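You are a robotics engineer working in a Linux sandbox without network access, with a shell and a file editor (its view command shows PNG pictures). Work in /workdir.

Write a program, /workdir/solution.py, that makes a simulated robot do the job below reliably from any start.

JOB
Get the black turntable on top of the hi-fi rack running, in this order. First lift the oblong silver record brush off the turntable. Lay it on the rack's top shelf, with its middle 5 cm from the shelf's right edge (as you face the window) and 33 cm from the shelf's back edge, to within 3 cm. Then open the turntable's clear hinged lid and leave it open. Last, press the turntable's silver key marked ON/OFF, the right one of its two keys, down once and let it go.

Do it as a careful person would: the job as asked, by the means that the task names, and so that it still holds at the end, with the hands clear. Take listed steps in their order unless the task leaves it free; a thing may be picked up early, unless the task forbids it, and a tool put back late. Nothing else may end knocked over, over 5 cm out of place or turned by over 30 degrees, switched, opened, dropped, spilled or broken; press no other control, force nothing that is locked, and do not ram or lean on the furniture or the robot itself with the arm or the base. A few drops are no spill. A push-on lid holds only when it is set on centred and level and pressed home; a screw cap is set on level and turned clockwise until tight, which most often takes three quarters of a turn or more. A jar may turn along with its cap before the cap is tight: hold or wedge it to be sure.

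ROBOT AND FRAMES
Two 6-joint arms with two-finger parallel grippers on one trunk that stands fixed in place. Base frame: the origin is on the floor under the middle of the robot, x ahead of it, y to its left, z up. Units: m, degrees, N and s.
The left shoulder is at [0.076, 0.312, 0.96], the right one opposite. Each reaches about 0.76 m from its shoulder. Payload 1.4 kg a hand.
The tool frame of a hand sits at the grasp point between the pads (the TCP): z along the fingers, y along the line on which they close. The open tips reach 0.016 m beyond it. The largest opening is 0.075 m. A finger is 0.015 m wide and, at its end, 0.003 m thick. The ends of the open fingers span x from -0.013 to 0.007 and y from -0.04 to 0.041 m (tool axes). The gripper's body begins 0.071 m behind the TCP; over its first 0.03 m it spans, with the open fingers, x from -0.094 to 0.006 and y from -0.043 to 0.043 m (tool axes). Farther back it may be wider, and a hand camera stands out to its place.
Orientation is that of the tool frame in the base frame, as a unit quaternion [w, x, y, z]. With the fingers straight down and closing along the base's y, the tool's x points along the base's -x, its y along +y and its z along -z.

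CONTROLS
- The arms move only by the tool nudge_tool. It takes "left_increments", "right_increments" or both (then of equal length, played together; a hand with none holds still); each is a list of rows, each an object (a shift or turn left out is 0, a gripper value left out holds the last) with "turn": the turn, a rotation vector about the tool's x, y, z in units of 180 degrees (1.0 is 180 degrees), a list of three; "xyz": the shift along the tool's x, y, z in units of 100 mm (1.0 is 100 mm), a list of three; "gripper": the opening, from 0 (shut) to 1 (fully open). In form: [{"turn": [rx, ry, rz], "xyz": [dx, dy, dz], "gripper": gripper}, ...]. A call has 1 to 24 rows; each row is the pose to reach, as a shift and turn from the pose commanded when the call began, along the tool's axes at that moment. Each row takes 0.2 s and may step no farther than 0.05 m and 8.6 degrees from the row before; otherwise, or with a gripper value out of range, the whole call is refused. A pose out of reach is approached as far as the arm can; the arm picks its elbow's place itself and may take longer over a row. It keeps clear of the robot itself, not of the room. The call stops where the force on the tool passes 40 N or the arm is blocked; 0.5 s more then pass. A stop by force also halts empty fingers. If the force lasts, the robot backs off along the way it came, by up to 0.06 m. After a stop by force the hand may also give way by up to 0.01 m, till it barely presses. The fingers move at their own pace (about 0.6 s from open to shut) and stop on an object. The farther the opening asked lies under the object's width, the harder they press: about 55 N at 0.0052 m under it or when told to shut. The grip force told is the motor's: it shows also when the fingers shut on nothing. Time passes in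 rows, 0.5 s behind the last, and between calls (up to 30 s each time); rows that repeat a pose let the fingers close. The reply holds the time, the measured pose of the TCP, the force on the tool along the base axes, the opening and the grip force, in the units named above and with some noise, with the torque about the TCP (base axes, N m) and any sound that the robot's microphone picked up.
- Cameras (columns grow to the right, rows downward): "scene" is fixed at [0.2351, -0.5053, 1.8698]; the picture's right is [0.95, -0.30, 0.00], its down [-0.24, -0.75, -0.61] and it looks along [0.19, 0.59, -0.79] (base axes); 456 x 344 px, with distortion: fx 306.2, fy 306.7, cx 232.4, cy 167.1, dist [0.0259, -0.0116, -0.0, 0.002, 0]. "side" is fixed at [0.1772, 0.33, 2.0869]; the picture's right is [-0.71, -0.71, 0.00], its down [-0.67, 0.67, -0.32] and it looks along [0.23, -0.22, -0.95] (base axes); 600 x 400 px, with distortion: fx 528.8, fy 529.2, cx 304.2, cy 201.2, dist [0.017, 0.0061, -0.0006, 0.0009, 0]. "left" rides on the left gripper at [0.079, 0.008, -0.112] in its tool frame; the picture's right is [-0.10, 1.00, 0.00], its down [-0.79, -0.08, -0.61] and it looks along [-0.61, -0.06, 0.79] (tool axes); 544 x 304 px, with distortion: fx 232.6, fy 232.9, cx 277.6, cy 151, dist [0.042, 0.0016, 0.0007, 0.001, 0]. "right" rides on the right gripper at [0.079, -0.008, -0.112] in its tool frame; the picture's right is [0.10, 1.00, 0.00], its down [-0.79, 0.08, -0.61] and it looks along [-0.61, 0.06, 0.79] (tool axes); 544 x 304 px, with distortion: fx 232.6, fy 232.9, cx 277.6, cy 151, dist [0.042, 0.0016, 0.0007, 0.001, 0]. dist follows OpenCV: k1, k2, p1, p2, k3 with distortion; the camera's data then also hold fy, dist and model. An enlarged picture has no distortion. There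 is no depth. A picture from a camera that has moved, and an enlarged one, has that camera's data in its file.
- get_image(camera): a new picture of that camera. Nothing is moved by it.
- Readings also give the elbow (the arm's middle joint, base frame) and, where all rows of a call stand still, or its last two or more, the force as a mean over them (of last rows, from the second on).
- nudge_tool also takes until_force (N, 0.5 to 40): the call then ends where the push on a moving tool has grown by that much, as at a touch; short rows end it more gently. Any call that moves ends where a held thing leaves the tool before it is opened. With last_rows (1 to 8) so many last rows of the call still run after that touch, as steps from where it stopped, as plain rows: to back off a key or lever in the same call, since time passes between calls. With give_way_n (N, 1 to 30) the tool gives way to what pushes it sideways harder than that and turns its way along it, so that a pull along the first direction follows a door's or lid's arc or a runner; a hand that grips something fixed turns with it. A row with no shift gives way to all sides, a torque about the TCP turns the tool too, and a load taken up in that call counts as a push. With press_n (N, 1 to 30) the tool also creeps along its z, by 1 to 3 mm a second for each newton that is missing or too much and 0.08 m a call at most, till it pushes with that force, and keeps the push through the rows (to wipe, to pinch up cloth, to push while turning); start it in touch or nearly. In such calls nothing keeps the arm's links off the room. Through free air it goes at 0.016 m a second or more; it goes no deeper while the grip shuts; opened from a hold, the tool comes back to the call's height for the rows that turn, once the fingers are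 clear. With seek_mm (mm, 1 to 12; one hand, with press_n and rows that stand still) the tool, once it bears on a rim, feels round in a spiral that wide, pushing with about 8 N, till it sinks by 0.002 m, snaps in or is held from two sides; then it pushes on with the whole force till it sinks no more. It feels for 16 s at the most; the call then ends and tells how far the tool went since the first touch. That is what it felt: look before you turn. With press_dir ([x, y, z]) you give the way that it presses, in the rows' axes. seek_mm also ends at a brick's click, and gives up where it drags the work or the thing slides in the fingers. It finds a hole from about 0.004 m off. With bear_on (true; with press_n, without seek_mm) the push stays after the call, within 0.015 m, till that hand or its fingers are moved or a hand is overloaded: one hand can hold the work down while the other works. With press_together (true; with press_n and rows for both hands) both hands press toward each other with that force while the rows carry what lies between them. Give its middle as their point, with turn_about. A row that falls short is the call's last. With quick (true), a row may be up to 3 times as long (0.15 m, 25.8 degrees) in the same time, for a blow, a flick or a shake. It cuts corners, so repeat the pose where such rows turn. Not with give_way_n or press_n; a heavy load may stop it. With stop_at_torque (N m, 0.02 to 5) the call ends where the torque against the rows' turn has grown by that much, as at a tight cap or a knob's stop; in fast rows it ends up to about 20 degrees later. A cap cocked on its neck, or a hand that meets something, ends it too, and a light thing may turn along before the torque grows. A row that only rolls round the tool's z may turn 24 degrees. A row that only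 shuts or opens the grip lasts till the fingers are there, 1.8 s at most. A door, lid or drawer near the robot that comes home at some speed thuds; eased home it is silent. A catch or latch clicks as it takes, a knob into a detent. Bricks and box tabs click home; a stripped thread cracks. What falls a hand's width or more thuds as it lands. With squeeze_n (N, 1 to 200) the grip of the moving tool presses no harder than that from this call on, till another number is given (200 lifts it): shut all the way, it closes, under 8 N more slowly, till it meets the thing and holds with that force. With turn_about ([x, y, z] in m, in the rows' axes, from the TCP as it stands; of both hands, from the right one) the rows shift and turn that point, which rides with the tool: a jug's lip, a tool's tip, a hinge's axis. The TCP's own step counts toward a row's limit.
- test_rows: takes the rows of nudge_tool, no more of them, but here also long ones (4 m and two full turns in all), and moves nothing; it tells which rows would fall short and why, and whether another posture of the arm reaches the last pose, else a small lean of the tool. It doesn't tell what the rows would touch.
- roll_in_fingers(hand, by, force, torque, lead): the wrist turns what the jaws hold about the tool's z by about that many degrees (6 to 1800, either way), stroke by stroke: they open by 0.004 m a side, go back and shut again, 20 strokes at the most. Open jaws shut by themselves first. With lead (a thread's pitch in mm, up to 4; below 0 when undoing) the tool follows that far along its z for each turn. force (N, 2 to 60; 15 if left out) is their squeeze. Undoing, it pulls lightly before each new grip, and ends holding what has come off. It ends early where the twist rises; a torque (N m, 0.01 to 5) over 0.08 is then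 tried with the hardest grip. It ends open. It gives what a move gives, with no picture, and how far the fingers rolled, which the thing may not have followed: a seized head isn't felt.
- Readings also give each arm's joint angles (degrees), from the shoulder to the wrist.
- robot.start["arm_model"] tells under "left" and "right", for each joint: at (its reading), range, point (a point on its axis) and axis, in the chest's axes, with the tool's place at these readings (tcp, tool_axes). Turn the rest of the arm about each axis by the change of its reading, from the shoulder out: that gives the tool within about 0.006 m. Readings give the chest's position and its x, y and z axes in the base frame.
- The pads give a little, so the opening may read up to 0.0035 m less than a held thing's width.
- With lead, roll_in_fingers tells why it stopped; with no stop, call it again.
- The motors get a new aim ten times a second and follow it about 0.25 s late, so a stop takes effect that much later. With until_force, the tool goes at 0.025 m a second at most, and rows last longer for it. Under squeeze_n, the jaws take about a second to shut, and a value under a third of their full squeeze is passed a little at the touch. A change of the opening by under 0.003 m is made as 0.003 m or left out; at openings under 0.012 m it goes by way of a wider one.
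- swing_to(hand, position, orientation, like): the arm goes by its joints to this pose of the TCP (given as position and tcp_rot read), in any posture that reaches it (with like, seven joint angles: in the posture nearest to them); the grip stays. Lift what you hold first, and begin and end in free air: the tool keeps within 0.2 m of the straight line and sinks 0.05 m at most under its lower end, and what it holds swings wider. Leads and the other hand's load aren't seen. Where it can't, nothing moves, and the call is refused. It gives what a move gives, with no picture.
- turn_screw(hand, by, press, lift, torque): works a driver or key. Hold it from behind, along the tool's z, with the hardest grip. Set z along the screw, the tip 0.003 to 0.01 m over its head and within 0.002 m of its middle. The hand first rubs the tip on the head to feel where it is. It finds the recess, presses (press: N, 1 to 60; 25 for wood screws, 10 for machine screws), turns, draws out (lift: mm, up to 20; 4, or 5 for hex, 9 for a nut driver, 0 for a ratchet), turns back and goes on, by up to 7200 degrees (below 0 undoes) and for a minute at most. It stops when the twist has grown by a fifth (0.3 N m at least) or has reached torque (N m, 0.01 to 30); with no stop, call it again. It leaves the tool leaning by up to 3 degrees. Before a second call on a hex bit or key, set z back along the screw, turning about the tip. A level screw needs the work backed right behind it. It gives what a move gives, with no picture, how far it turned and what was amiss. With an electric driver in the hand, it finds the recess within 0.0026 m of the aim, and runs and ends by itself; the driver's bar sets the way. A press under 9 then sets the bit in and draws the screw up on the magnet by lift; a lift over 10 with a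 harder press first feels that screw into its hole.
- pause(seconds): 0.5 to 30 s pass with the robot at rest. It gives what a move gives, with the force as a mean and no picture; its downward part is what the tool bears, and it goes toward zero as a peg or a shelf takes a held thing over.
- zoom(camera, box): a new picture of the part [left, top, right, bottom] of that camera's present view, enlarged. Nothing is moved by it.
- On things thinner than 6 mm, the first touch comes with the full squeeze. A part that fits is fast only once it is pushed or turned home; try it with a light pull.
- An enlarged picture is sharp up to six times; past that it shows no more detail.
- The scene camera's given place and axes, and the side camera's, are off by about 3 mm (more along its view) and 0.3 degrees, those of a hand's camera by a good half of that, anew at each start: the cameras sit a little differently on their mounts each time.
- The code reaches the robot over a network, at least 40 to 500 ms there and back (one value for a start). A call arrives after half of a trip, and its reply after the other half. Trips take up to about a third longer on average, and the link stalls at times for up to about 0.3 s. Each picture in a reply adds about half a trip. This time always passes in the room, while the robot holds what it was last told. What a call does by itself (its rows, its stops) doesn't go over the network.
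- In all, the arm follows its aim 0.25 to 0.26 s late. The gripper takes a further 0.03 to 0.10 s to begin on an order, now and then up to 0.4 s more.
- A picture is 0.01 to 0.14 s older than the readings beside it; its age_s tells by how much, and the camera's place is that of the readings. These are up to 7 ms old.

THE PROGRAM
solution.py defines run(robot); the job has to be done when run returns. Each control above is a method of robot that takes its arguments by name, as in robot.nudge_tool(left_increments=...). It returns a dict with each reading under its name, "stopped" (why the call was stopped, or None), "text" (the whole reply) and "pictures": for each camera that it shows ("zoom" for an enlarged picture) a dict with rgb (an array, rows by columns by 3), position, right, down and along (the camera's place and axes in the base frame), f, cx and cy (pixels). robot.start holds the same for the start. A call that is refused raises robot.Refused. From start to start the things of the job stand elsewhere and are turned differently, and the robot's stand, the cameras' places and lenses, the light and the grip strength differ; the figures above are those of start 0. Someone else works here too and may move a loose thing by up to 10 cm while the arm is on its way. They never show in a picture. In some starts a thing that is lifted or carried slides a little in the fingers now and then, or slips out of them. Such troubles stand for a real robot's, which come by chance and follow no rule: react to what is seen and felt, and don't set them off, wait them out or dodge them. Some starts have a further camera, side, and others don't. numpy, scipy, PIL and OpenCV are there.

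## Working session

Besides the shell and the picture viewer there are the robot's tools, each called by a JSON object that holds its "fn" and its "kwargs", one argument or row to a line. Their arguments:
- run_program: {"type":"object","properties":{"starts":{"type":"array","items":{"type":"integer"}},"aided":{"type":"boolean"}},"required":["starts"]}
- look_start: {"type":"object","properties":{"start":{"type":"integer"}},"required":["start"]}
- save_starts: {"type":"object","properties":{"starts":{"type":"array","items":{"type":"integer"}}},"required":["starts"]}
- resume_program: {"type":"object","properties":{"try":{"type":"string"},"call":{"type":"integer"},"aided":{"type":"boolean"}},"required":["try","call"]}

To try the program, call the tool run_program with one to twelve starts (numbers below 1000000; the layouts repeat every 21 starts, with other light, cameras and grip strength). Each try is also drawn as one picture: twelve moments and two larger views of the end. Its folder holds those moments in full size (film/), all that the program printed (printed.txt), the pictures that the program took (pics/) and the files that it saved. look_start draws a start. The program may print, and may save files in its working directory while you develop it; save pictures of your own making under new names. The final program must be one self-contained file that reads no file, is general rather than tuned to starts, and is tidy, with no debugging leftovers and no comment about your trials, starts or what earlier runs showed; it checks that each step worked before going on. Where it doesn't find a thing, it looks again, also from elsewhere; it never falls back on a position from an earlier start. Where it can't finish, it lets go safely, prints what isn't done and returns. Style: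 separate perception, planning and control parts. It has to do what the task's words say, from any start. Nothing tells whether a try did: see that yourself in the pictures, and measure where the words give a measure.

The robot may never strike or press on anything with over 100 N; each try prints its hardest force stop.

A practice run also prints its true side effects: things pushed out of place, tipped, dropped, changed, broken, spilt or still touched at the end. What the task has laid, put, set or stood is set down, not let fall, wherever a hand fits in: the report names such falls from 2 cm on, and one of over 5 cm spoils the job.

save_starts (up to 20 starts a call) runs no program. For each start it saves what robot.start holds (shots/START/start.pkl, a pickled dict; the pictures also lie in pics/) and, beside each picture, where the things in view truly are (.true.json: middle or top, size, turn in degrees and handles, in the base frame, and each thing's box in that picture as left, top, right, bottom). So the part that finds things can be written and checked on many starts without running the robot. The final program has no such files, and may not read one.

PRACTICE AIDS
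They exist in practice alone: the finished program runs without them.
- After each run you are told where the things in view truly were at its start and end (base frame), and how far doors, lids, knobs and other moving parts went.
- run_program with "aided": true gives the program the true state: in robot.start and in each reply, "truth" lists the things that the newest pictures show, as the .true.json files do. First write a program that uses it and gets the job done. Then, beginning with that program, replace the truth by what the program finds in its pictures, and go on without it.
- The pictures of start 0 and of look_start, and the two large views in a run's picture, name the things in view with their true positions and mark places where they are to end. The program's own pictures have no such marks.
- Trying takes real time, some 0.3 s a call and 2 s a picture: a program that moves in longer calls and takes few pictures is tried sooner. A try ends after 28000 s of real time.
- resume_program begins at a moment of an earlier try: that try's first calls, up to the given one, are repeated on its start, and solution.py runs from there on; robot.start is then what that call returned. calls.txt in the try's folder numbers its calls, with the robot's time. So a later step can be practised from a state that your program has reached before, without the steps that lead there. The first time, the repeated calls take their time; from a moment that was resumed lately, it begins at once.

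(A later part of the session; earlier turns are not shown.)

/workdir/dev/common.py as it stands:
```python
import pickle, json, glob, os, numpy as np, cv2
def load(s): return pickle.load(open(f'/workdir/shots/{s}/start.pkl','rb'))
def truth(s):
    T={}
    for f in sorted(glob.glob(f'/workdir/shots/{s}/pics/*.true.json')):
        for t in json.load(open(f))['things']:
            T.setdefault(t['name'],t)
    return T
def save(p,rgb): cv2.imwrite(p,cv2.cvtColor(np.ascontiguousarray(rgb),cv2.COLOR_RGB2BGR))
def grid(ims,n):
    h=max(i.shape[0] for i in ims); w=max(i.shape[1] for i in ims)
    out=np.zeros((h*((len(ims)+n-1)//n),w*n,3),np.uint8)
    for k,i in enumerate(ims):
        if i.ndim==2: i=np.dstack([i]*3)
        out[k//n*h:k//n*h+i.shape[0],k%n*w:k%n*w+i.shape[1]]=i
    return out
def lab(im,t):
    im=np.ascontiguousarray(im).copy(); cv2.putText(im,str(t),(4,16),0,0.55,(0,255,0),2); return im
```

View /workdir/v/scene0.png

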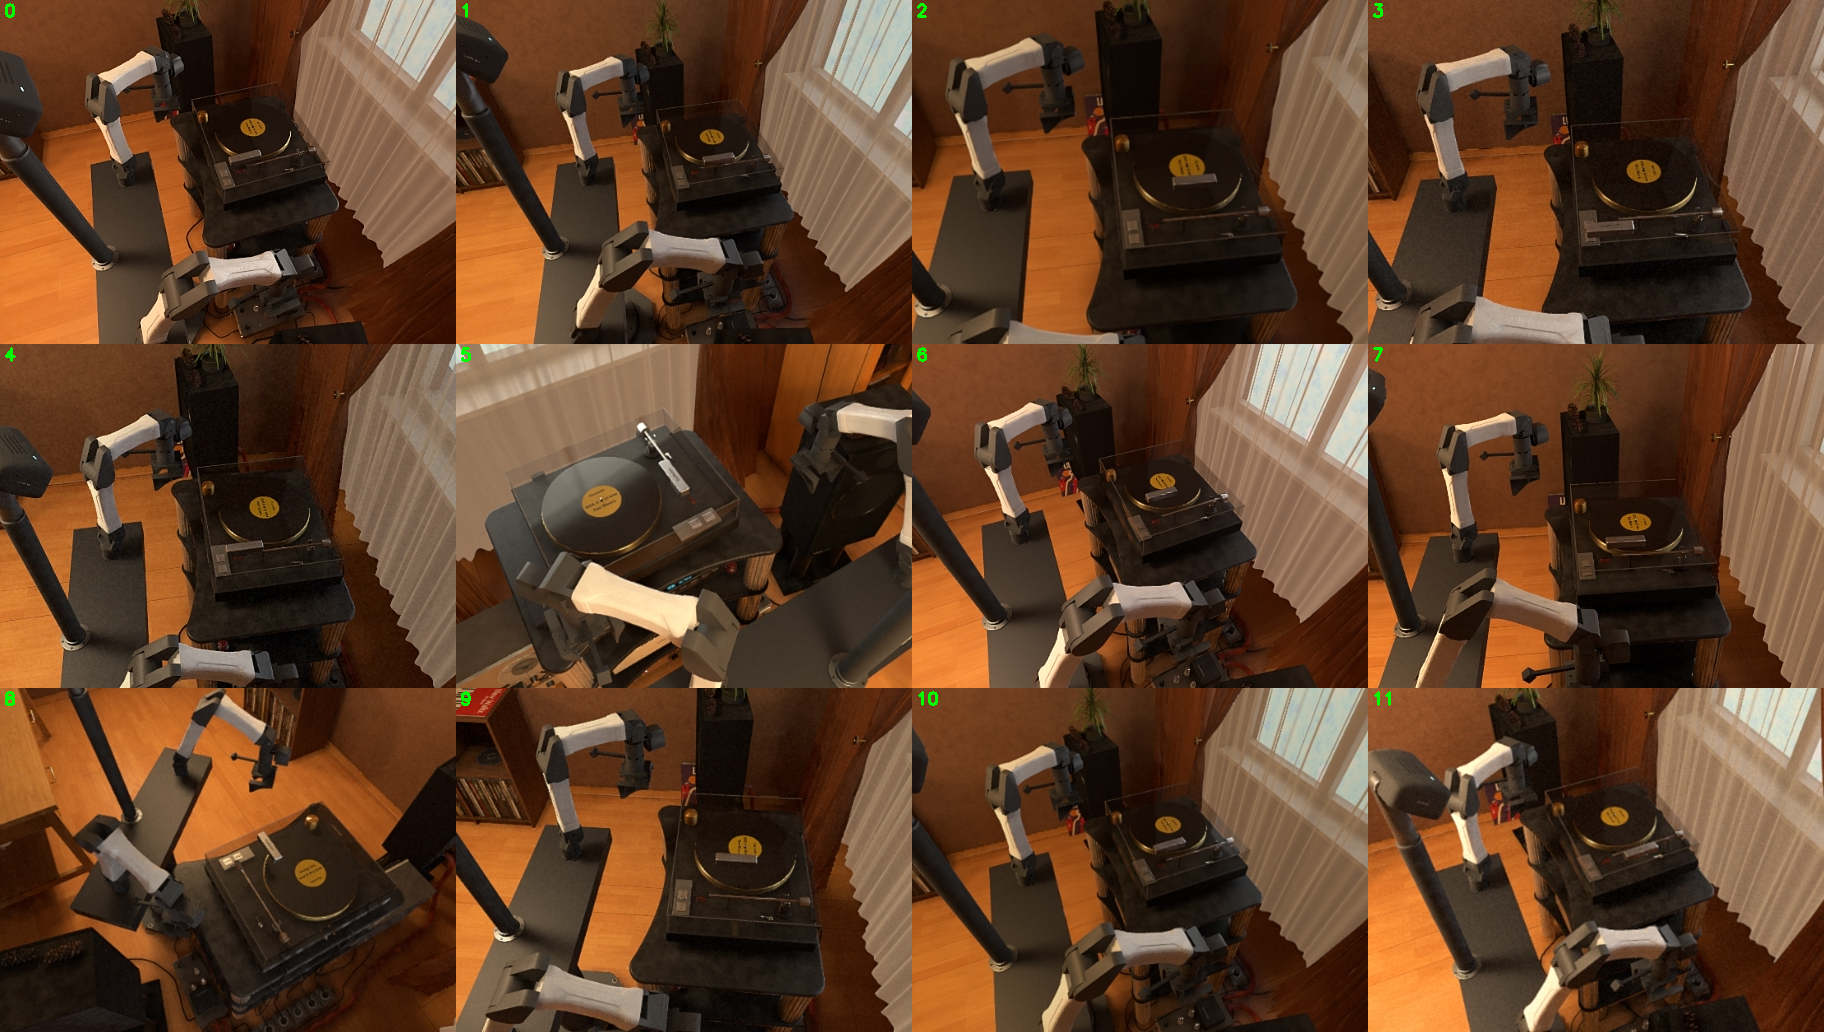

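View /workdir/v/side0.png

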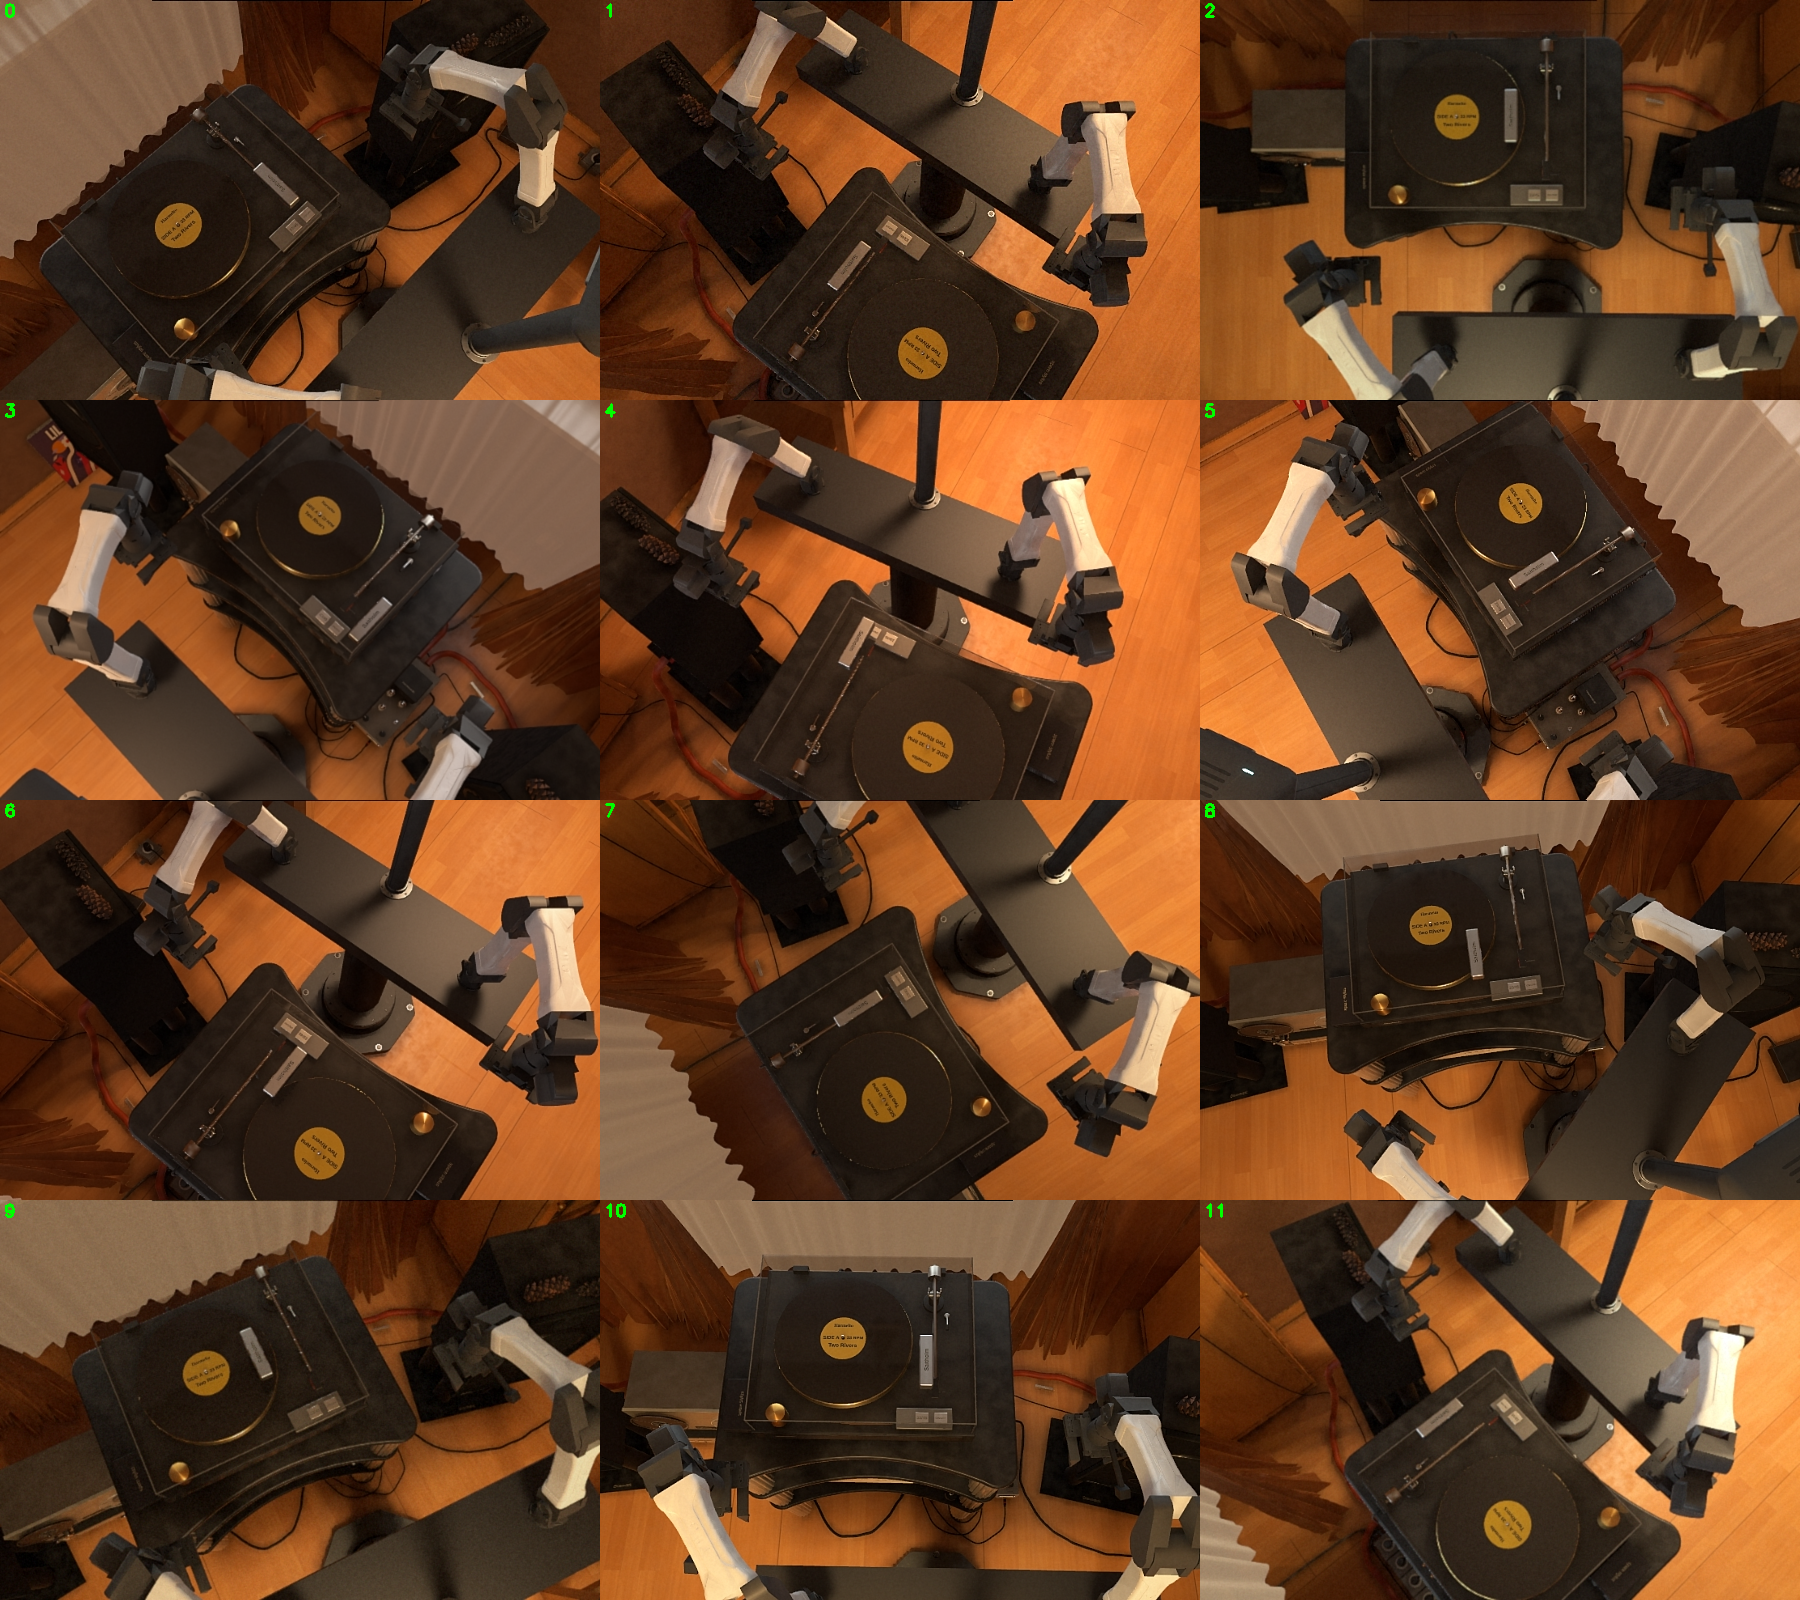

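```bash
cd /workdir; cat > solution.py <<'E'
import numpy as np, pickle
def proj(p,P):
    d=np.array(P)-p['position']
    z=d@p['along']
    return np.array([p['cx']+p['f']*(d@p['right'])/z,p['cy']+p['f']*(d@p['down'])/z]),z
def run(robot):
    T={t['name']:t for t in robot.start['truth']}
    print(robot.start.keys())
    out=[]
    for cam in ('scene','side'):
        p=robot.start['pictures'][cam]
        H,W=p['rgb'].shape[:2]
        lid=T['turntable lid']
        for P,r in ((lid['centre'],0.42),(lid['handles'][0],0.14),(T['black turntable start key']['centre'],0.12),(T['carbon record brush']['centre'],0.12)):
            c,z=proj(p,P); w=p['f']*r/z; h=w*H/W
            box=[int(max(0,c[0]-w)),int(max(0,c[1]-h)),int(min(W,c[0]+w)),int(min(H,c[1]+h))]
            r=robot.zoom(camera=cam,box=box)
            print(box,r['text'],{k:(v if k!='rgb' else v.shape) for k,v in r['pictures']['zoom'].items()})
E
```

```text
(no output)
```

{"fn": "run_program", "kwargs": {
  "starts": [0,5],
  "aided": true
}}

```text
start 0: the program ran to its end; ended at 4 s after 8 calls; force stops 0; side effects: none; picture: runs/003_start0/film.png
truly, at the start (base frame, m): carbon record brush middle [0.485, 0.108, 1.062], turned 0.0 degrees; turntable lid middle [0.571, 0.254, 1.028], turned to -0.0 degrees (shut 0.0, open 75.0); black turntable start key middle [0.415, 0.089, 0.98], slid to -0.0 (shut 0.0, open 0.002); brass weight middle [0.415, 0.436, 0.986], turned -90.0 degrees; fir cone middle [0.451, -0.478, 0.967], turned -96.0 degrees; stylus box lid middle [0.459, 0.537, 0.916], turned to -0.0 degrees (shut 0.0, open 105.0); stylus box middle [0.46, 0.537, 0.899], turned -90.0 degrees; fir cone middle [0.399, -0.605, 0.965], turned 76.0 degrees; right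 speaker grille middle [0.373, -0.549, 0.639], turned -102.0 degrees; black turntable speed key middle [0.415, 0.129, 0.98], slid to -0.0 (shut 0.0, open 0.002); red ornament middle [0.4, 0.001, 0.649], turned -90.0 degrees; right loudspeaker middle [0.491, -0.574, 0.638], turned -102.0 degrees; record middle [0.59, 0.304, 0.995], turned -90.0 degrees; black turntable platter middle [0.59, 0.304, 0.981], turned to -0.0 degrees (shut 0.0, open 360.0); disc player power key middle [0.398, 0.435, 0.675], slid to -0.0 (shut 0.0, open 0.002); disc player next key middle [0.398, 0.066, 0.701], slid to -0.0 (shut 0.0, open 0.002)
truly, at the end (base frame, m): carbon record brush middle [0.485, 0.108, 1.062], turned 0.0 degrees; turntable lid middle [0.571, 0.254, 1.028], turned to -0.0 degrees (shut 0.0, open 75.0); black turntable start key middle [0.415, 0.089, 0.98], slid to -0.0 (shut 0.0, open 0.002); brass weight middle [0.415, 0.436, 0.986], turned -90.0 degrees; fir cone middle [0.451, -0.478, 0.967], turned -96.0 degrees; stylus box lid middle [0.459, 0.537, 0.916], turned to -0.0 degrees (shut 0.0, open 105.0); stylus box middle [0.46, 0.537, 0.899], turned -90.0 degrees; fir cone middle [0.399, -0.605, 0.965], turned 76.0 degrees; right speaker grille middle [0.373, -0.549, 0.639], turned -102.0 degrees; black turntable speed key middle [0.415, 0.129, 0.98], slid to -0.0 (shut 0.0, open 0.002); red ornament middle [0.4, 0.001, 0.649], turned -90.0 degrees; right loudspeaker middle [0.491, -0.574, 0.638], turned -102.0 degrees; record middle [0.59, 0.304, 0.995], turned -90.0 degrees; black turntable platter middle [0.59, 0.304, 0.981], turned to -0.0 degrees (shut 0.0, open 360.0); disc player power key middle [0.398, 0.435, 0.675], slid to -0.0 (shut 0.0, open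 0.002); disc player next key middle [0.398, 0.066, 0.701], slid to -0.0 (shut 0.0, open 0.002)
truly, parts that move: turntable lid turns from 0 (shut) to 75 (open) degrees: -0 at the start, -0 to -0 on the way, -0 at the end; black turntable start key slides from 0 (shut) to 2 (open) mm: -0 at the start, -0 to -0 on the way, -0 at the end; stylus box lid turns from 0 (shut) to 105 (open) degrees: -0 at the start, -0 to -0 on the way, -0 at the end; black turntable speed key slides from 0 (shut) to 2 (open) mm: -0 at the start, -0 to -0 on the way, -0 at the end; black turntable platter turns from 0 (shut) to 360 (open) degrees: -0 at the start, -0 to -0 on the way, -0 at the end; disc player power key slides from 0 (shut) to 2 (open) mm: -0 at the start, -0 to -0 on the way, -0 at the end; disc player next key slides from 0 (shut) to 2 (open) mm: -0 at the start, -0 to -0 on the way, -0 at the end
.5053,  1.8698]), 'right': array([ 0.9524, -0.305 ,  0.    ]), 'down': array([-0.2405, -0.751 , -0.615 ]), 'along': array([ 0.1876,  0.5857, -0.7885]), 'f': 637.5, 'cx': 181.8, 'cy': 245.9, 'age_s': 0.055, 'rgb': (347, 456, 3)}
[170, 113, 246, 170] 6.00 times; it has an f, cx and cy of its own {'position': array([ 0.2351, -0.5053,  1.8698]), 'right': array([ 0.9524, -0.305 ,  0.    ]), 'down': array([-0.2405, -0.751 , -0.615 ]), 'along': array([ 0.1876,  0.5857, -0.7885]), 'f': 1836.1, 'cx': 374.3, 'cy': 326.6, 'age_s': 0.092, 'rgb': (347, 456, 3)}
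[195, 157, 263, 208] 6.71 times; it has an f, cx and cy of its own {'position': array([ 0.2351, -0.5053,  1.8698]), 'right': array([ 0.9524, -0.305 ,  0.    ]), 'down': array([-0.2405, -0.751 , -0.615 ]), 'along': array([ 0.1876,  0.5857, -0.7885]), 'f': 2053.2, 'cx': 250.7, 'cy': 70.1, 'age_s': 0.11, 'rgb': (347, 456, 3)}
[212, 133, 282, 186] 6.52 times; it has an f, cx and cy of its own {'position': array([ 0.2351, -0.5053,  1.8698]), 'right': array([ 0.9524, -0.305 ,  0.    ]), 'down': array([-0.2405, -0.751 , -0.615 ]), 'along': array([ 0.1876,  0.5857, -0.7885]), 'f': 1995.5, 'cx': 133.0, 'cy': 222.8, 'age_s': 0.087, 'rgb': (347, 456, 3)}
[0, 78, 397, 344] 1.49 times; it has an f, cx and cy of its own {'position': array([0.1772, 0.33  , 2.0869]), 'right': array([-0.7056, -0.7086,  0.    ]), 'down': array([-0.6717,  0.6689, -0.3183]), 'along': array([ 0.2255, -0.2246, -0.948 ]), 'f': 788.3, 'cx': 452.3, 'cy': 183.2, 'age_s': 0.092, 'rgb': (396, 600, 3)}
[188, 226, 327, 319] 4.26 times; it has an f, cx and cy of its own {'position': array([0.1772, 0.33  , 2.0869]), 'right': array([-0.7056, -0.7086,  0.    ]), 'down': array([-0.6717,  0.6689, -0.3183]), 'along': array([ 0.2255, -0.2246, -0.948 ]), 'f': 2252.6, 'cx': 498.8, 'cy': -105.7, 'age_s': 0.063, 'rgb': (396, 600, 3)}
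[250, 178, 360, 252] 5.35 times; it has an f, cx and cy of its own {'position': array([0.1772, 0.33  , 2.0869]), 'right': array([-0.7056, -0.7086,  0.    ]), 'down': array([-0.6717,  0.6689, -0.3183]), 'along': array([ 0.2255, -0.2246, -0.948 ]), 'f': 2830.5, 'cx': 295.8, 'cy': 123.9, 'age_s': 0.091, 'rgb': (396, 600, 3)}
[217, 148, 333, 225] 5.15 times; it has an f, cx and cy of its own {'position': array([0.1772, 0.33  , 2.0869]), 'right': array([-0.7056, -0.7086,  0.    ]), 'down': array([-0.6717,  0.6689, -0.3183]), 'along': array([ 0.2255, -0.2246, -0.948 ]), 'f': 2720.7, 'cx': 450.0, 'cy': 273.2, 'age_s': 0.078, 'rgb': (396, 600, 3)}

start 5: the program ran to its end; ended at 2 s after 8 calls; force stops 0; side effects: none; picture: runs/003_start5/film.png
truly, at the start (base frame, m): carbon record brush middle [0.508, 0.135, 1.062], turned 0.0 degrees; turntable lid middle [0.571, 0.254, 1.028], turned to -0.0 degrees (shut 0.0, open 75.0); black turntable start key middle [0.415, 0.089, 0.98], slid to -0.0 (shut 0.0, open 0.002); brass weight middle [0.415, 0.436, 0.986], turned -90.0 degrees; fir cone middle [0.451, -0.478, 0.967], turned -96.0 degrees; stylus box lid middle [0.459, 0.537, 0.916], turned to -0.0 degrees (shut 0.0, open 105.0); stylus box middle [0.46, 0.537, 0.899], turned -90.0 degrees; right speaker grille middle [0.373, -0.549, 0.639], turned -102.0 degrees; right loudspeaker middle [0.491, -0.574, 0.638], turned -102.0 degrees; red ornament middle [0.4, 0.001, 0.649], turned -90.0 degrees; black turntable speed key middle [0.415, 0.129, 0.98], slid to -0.0 (shut 0.0, open 0.002); record middle [0.59, 0.304, 0.995], turned -90.0 degrees; black turntable platter middle [0.59, 0.304, 0.981], turned to -0.0 degrees (shut 0.0, open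 360.0); disc player power key middle [0.398, 0.435, 0.675], slid to -0.0 (shut 0.0, open 0.002); disc player next key middle [0.398, 0.066, 0.701], slid to -0.0 (shut 0.0, open 0.002); disc tray middle [0.491, 0.375, 0.726], slid to 0.0 (shut 0.0, open 0.15)
truly, at the end (base frame, m): carbon record brush middle [0.508, 0.135, 1.062], turned 0.0 degrees; turntable lid middle [0.571, 0.254, 1.028], turned to -0.0 degrees (shut 0.0, open 75.0); black turntable start key middle [0.415, 0.089, 0.98], slid to -0.0 (shut 0.0, open 0.002); brass weight middle [0.415, 0.436, 0.986], turned -90.0 degrees; fir cone middle [0.451, -0.478, 0.967], turned -96.0 degrees; stylus box lid middle [0.459, 0.537, 0.916], turned to -0.0 degrees (shut 0.0, open 105.0); stylus box middle [0.46, 0.537, 0.899], turned -90.0 degrees; right speaker grille middle [0.373, -0.549, 0.639], turned -102.0 degrees; right loudspeaker middle [0.491, -0.574, 0.638], turned -102.0 degrees; red ornament middle [0.4, 0.001, 0.649], turned -90.0 degrees; black turntable speed key middle [0.415, 0.129, 0.98], slid to -0.0 (shut 0.0, open 0.002); record middle [0.59, 0.304, 0.995], turned -90.0 degrees; black turntable platter middle [0.59, 0.304, 0.981], turned to -0.0 degrees (shut 0.0, open 360.0); disc player power key middle [0.398, 0.435, 0.675], slid to -0.0 (shut 0.0, open 0.002); disc player next key middle [0.398, 0.066, 0.701], slid to -0.0 (shut 0.0, open 0.002); disc tray middle [0.491, 0.375, 0.726], slid to 0.0 (shut 0.0, open 0.15)
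truly, parts that move: turntable lid turns from 0 (shut) to 75 (open) degrees: -0 at the start, -0 to -0 on the way, -0 at the end; black turntable start key slides from 0 (shut) to 2 (open) mm: -0 at the start, -0 to -0 on the way, -0 at the end; stylus box lid turns from 0 (shut) to 105 (open) degrees: -0 at the start, -0 to -0 on the way, -0 at the end; black turntable speed key slides from 0 (shut) to 2 (open) mm: -0 at the start, -0 to -0 on the way, -0 at the end; black turntable platter turns from 0 (shut) to 360 (open) degrees: -0 at the start, -0 to -0 on the way, -0 at the end; disc player power key slides from 0 (shut) to 2 (open) mm: -0 at the start, -0 to -0 on the way, -0 at the end; disc player next key slides from 0 (shut) to 2 (open) mm: -0 at the start, -0 to -0 on the way, -0 at the end; disc tray slides from 0 (shut) to 150 (open) mm: 0 at the start, 0 to 0 on the way, 0 at the end
089]), 'right': array([-0.5173, -0.8558,  0.    ]), 'down': array([-0.7026,  0.4247, -0.5709]), 'along': array([ 0.4886, -0.2953, -0.821 ]), 'f': 608.7, 'cx': 321.0, 'cy': 201.6, 'age_s': 0.094, 'rgb': (347, 456, 3)}
[138, 153, 259, 245] 3.77 times; it has an f, cx and cy of its own {'position': array([-0.0967,  0.4557,  1.9089]), 'right': array([-0.5173, -0.8558,  0.    ]), 'down': array([-0.7026,  0.4247, -0.5709]), 'along': array([ 0.4886, -0.2953, -0.821 ]), 'f': 1655.6, 'cx': 355.7, 'cy': 53.4, 'age_s': 0.094, 'rgb': (347, 456, 3)}
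[204, 137, 298, 208] 4.86 times; it has an f, cx and cy of its own {'position': array([-0.0967,  0.4557,  1.9089]), 'right': array([-0.5173, -0.8558,  0.    ]), 'down': array([-0.7026,  0.4247, -0.5709]), 'along': array([ 0.4886, -0.2953, -0.821 ]), 'f': 2132.7, 'cx': 137.7, 'cy': 147.1, 'age_s': 0.084, 'rgb': (347, 456, 3)}
[168, 99, 265, 172] 4.70 times; it has an f, cx and cy of its own {'position': array([-0.0967,  0.4557,  1.9089]), 'right': array([-0.5173, -0.8558,  0.    ]), 'down': array([-0.7026,  0.4247, -0.5709]), 'along': array([ 0.4886, -0.2953, -0.821 ]), 'f': 2066.0, 'cx': 302.7, 'cy': 321.7, 'age_s': 0.085, 'rgb': (347, 456, 3)}
[136, 0, 511, 245] 1.60 times; it has an f, cx and cy of its own {'position': array([ 0.2857, -0.102 ,  2.1019]), 'right': array([ 0.8372, -0.5469,  0.    ]), 'down': array([-0.5306, -0.8123, -0.2422]), 'along': array([ 0.1324,  0.2028, -0.9702]), 'f': 824.8, 'cx': 269.5, 'cy': 321.0, 'age_s': 0.094, 'rgb': (396, 600, 3)}
[188, 120, 317, 205] 4.65 times; it has an f, cx and cy of its own {'position': array([ 0.2857, -0.102 ,  2.1019]), 'right': array([ 0.8372, -0.5469,  0.    ]), 'down': array([-0.5306, -0.8123, -0.2422]), 'along': array([ 0.1324,  0.2028, -0.9702]), 'f': 2391.9, 'cx': 540.2, 'cy': 377.6, 'age_s': 0.104, 'rgb': (396, 600, 3)}
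[251, 186, 359, 258] 5.50 times; it has an f, cx and cy of its own {'position': array([ 0.2857, -0.102 ,  2.1019]), 'right': array([ 0.8372, -0.5469,  0.    ]), 'down': array([-0.5306, -0.8123, -0.2422]), 'along': array([ 0.1324,  0.2028, -0.9702]), 'f': 2829.6, 'cx': 295.4, 'cy': 83.4, 'age_s': 0.072, 'rgb': (396, 600, 3)}
[274, 135, 387, 211] 5.22 times; it has an f, cx and cy of its own {'position': array([ 0.2857, -0.102 ,  2.1019]), 'right': array([ 0.8372, -0.5469,  0.    ]), 'down': array([-0.5306, -0.8123, -0.2422]), 'along': array([ 0.1324,  0.2028, -0.9702]), 'f': 2682.0, 'cx': 162.8, 'cy': 344.7, 'age_s': 0.072, 'rgb': (396, 600, 3)}
```

```bash
cd /workdir; ls -R runs/003_start0 | head -50; cat runs/003_start0/calls.txt; cd dev; python3 -c "
from common import *
for s in (0,5):
  fs=sorted(glob.glob(f'../runs/003_start{s}/pics/*zoom*.png'))
  print(fs)
  save(f'../v/z{s}.png',grid([cv2.imread(f)[:,:,::-1] for f in fs],3))
"
```

```text
runs/003_start0:
calls.txt
film
film.png
pics
printed.txt
solution.py

runs/003_start0/film:
00_0s.png
01_0s.png
02_0s.png
03_0s.png
04_0s.png
05_0s.png
06_4s.png
07_4s.png
08_4s.png
09_4s.png
10_4s.png
11_4s.png

runs/003_start0/pics:
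000_left.json
000_left.png
000_right.json
000_right.png
000_scene.json
000_scene.png
000_side.json
000_side.png
001_zoom.json
001_zoom.png
002_zoom.json
002_zoom.png
003_zoom.json
003_zoom.png
004_zoom.json
004_zoom.png
005_zoom.json
005_zoom.png
006_zoom.json
006_zoom.png
007_zoom.json
007_zoom.png
008_zoom.json
008_zoom.png
1 0.2 s zoom
2 0.8 s zoom
3 1.4 s zoom
4 1.9 s zoom
5 2.4 s zoom
6 3.0 s zoom
7 3.5 s zoom
8 4.1 s zoom
['../runs/003_start0/pics/001_zoom.png', '../runs/003_start0/pics/002_zoom.png', '../runs/003_start0/pics/003_zoom.png', '../runs/003_start0/pics/004_zoom.png', '../runs/003_start0/pics/005_zoom.png', '../runs/003_start0/pics/006_zoom.png', '../runs/003_start0/pics/007_zoom.png', '../runs/003_start0/pics/008_zoom.png']
['../runs/003_start5/pics/001_zoom.png', '../runs/003_start5/pics/002_zoom.png', '../runs/003_start5/pics/003_zoom.png', '../runs/003_start5/pics/004_zoom.png', '../runs/003_start5/pics/005_zoom.png', '../runs/003_start5/pics/006_zoom.png', '../runs/003_start5/pics/007_zoom.png', '../runs/003_start5/pics/008_zoom.png']
```

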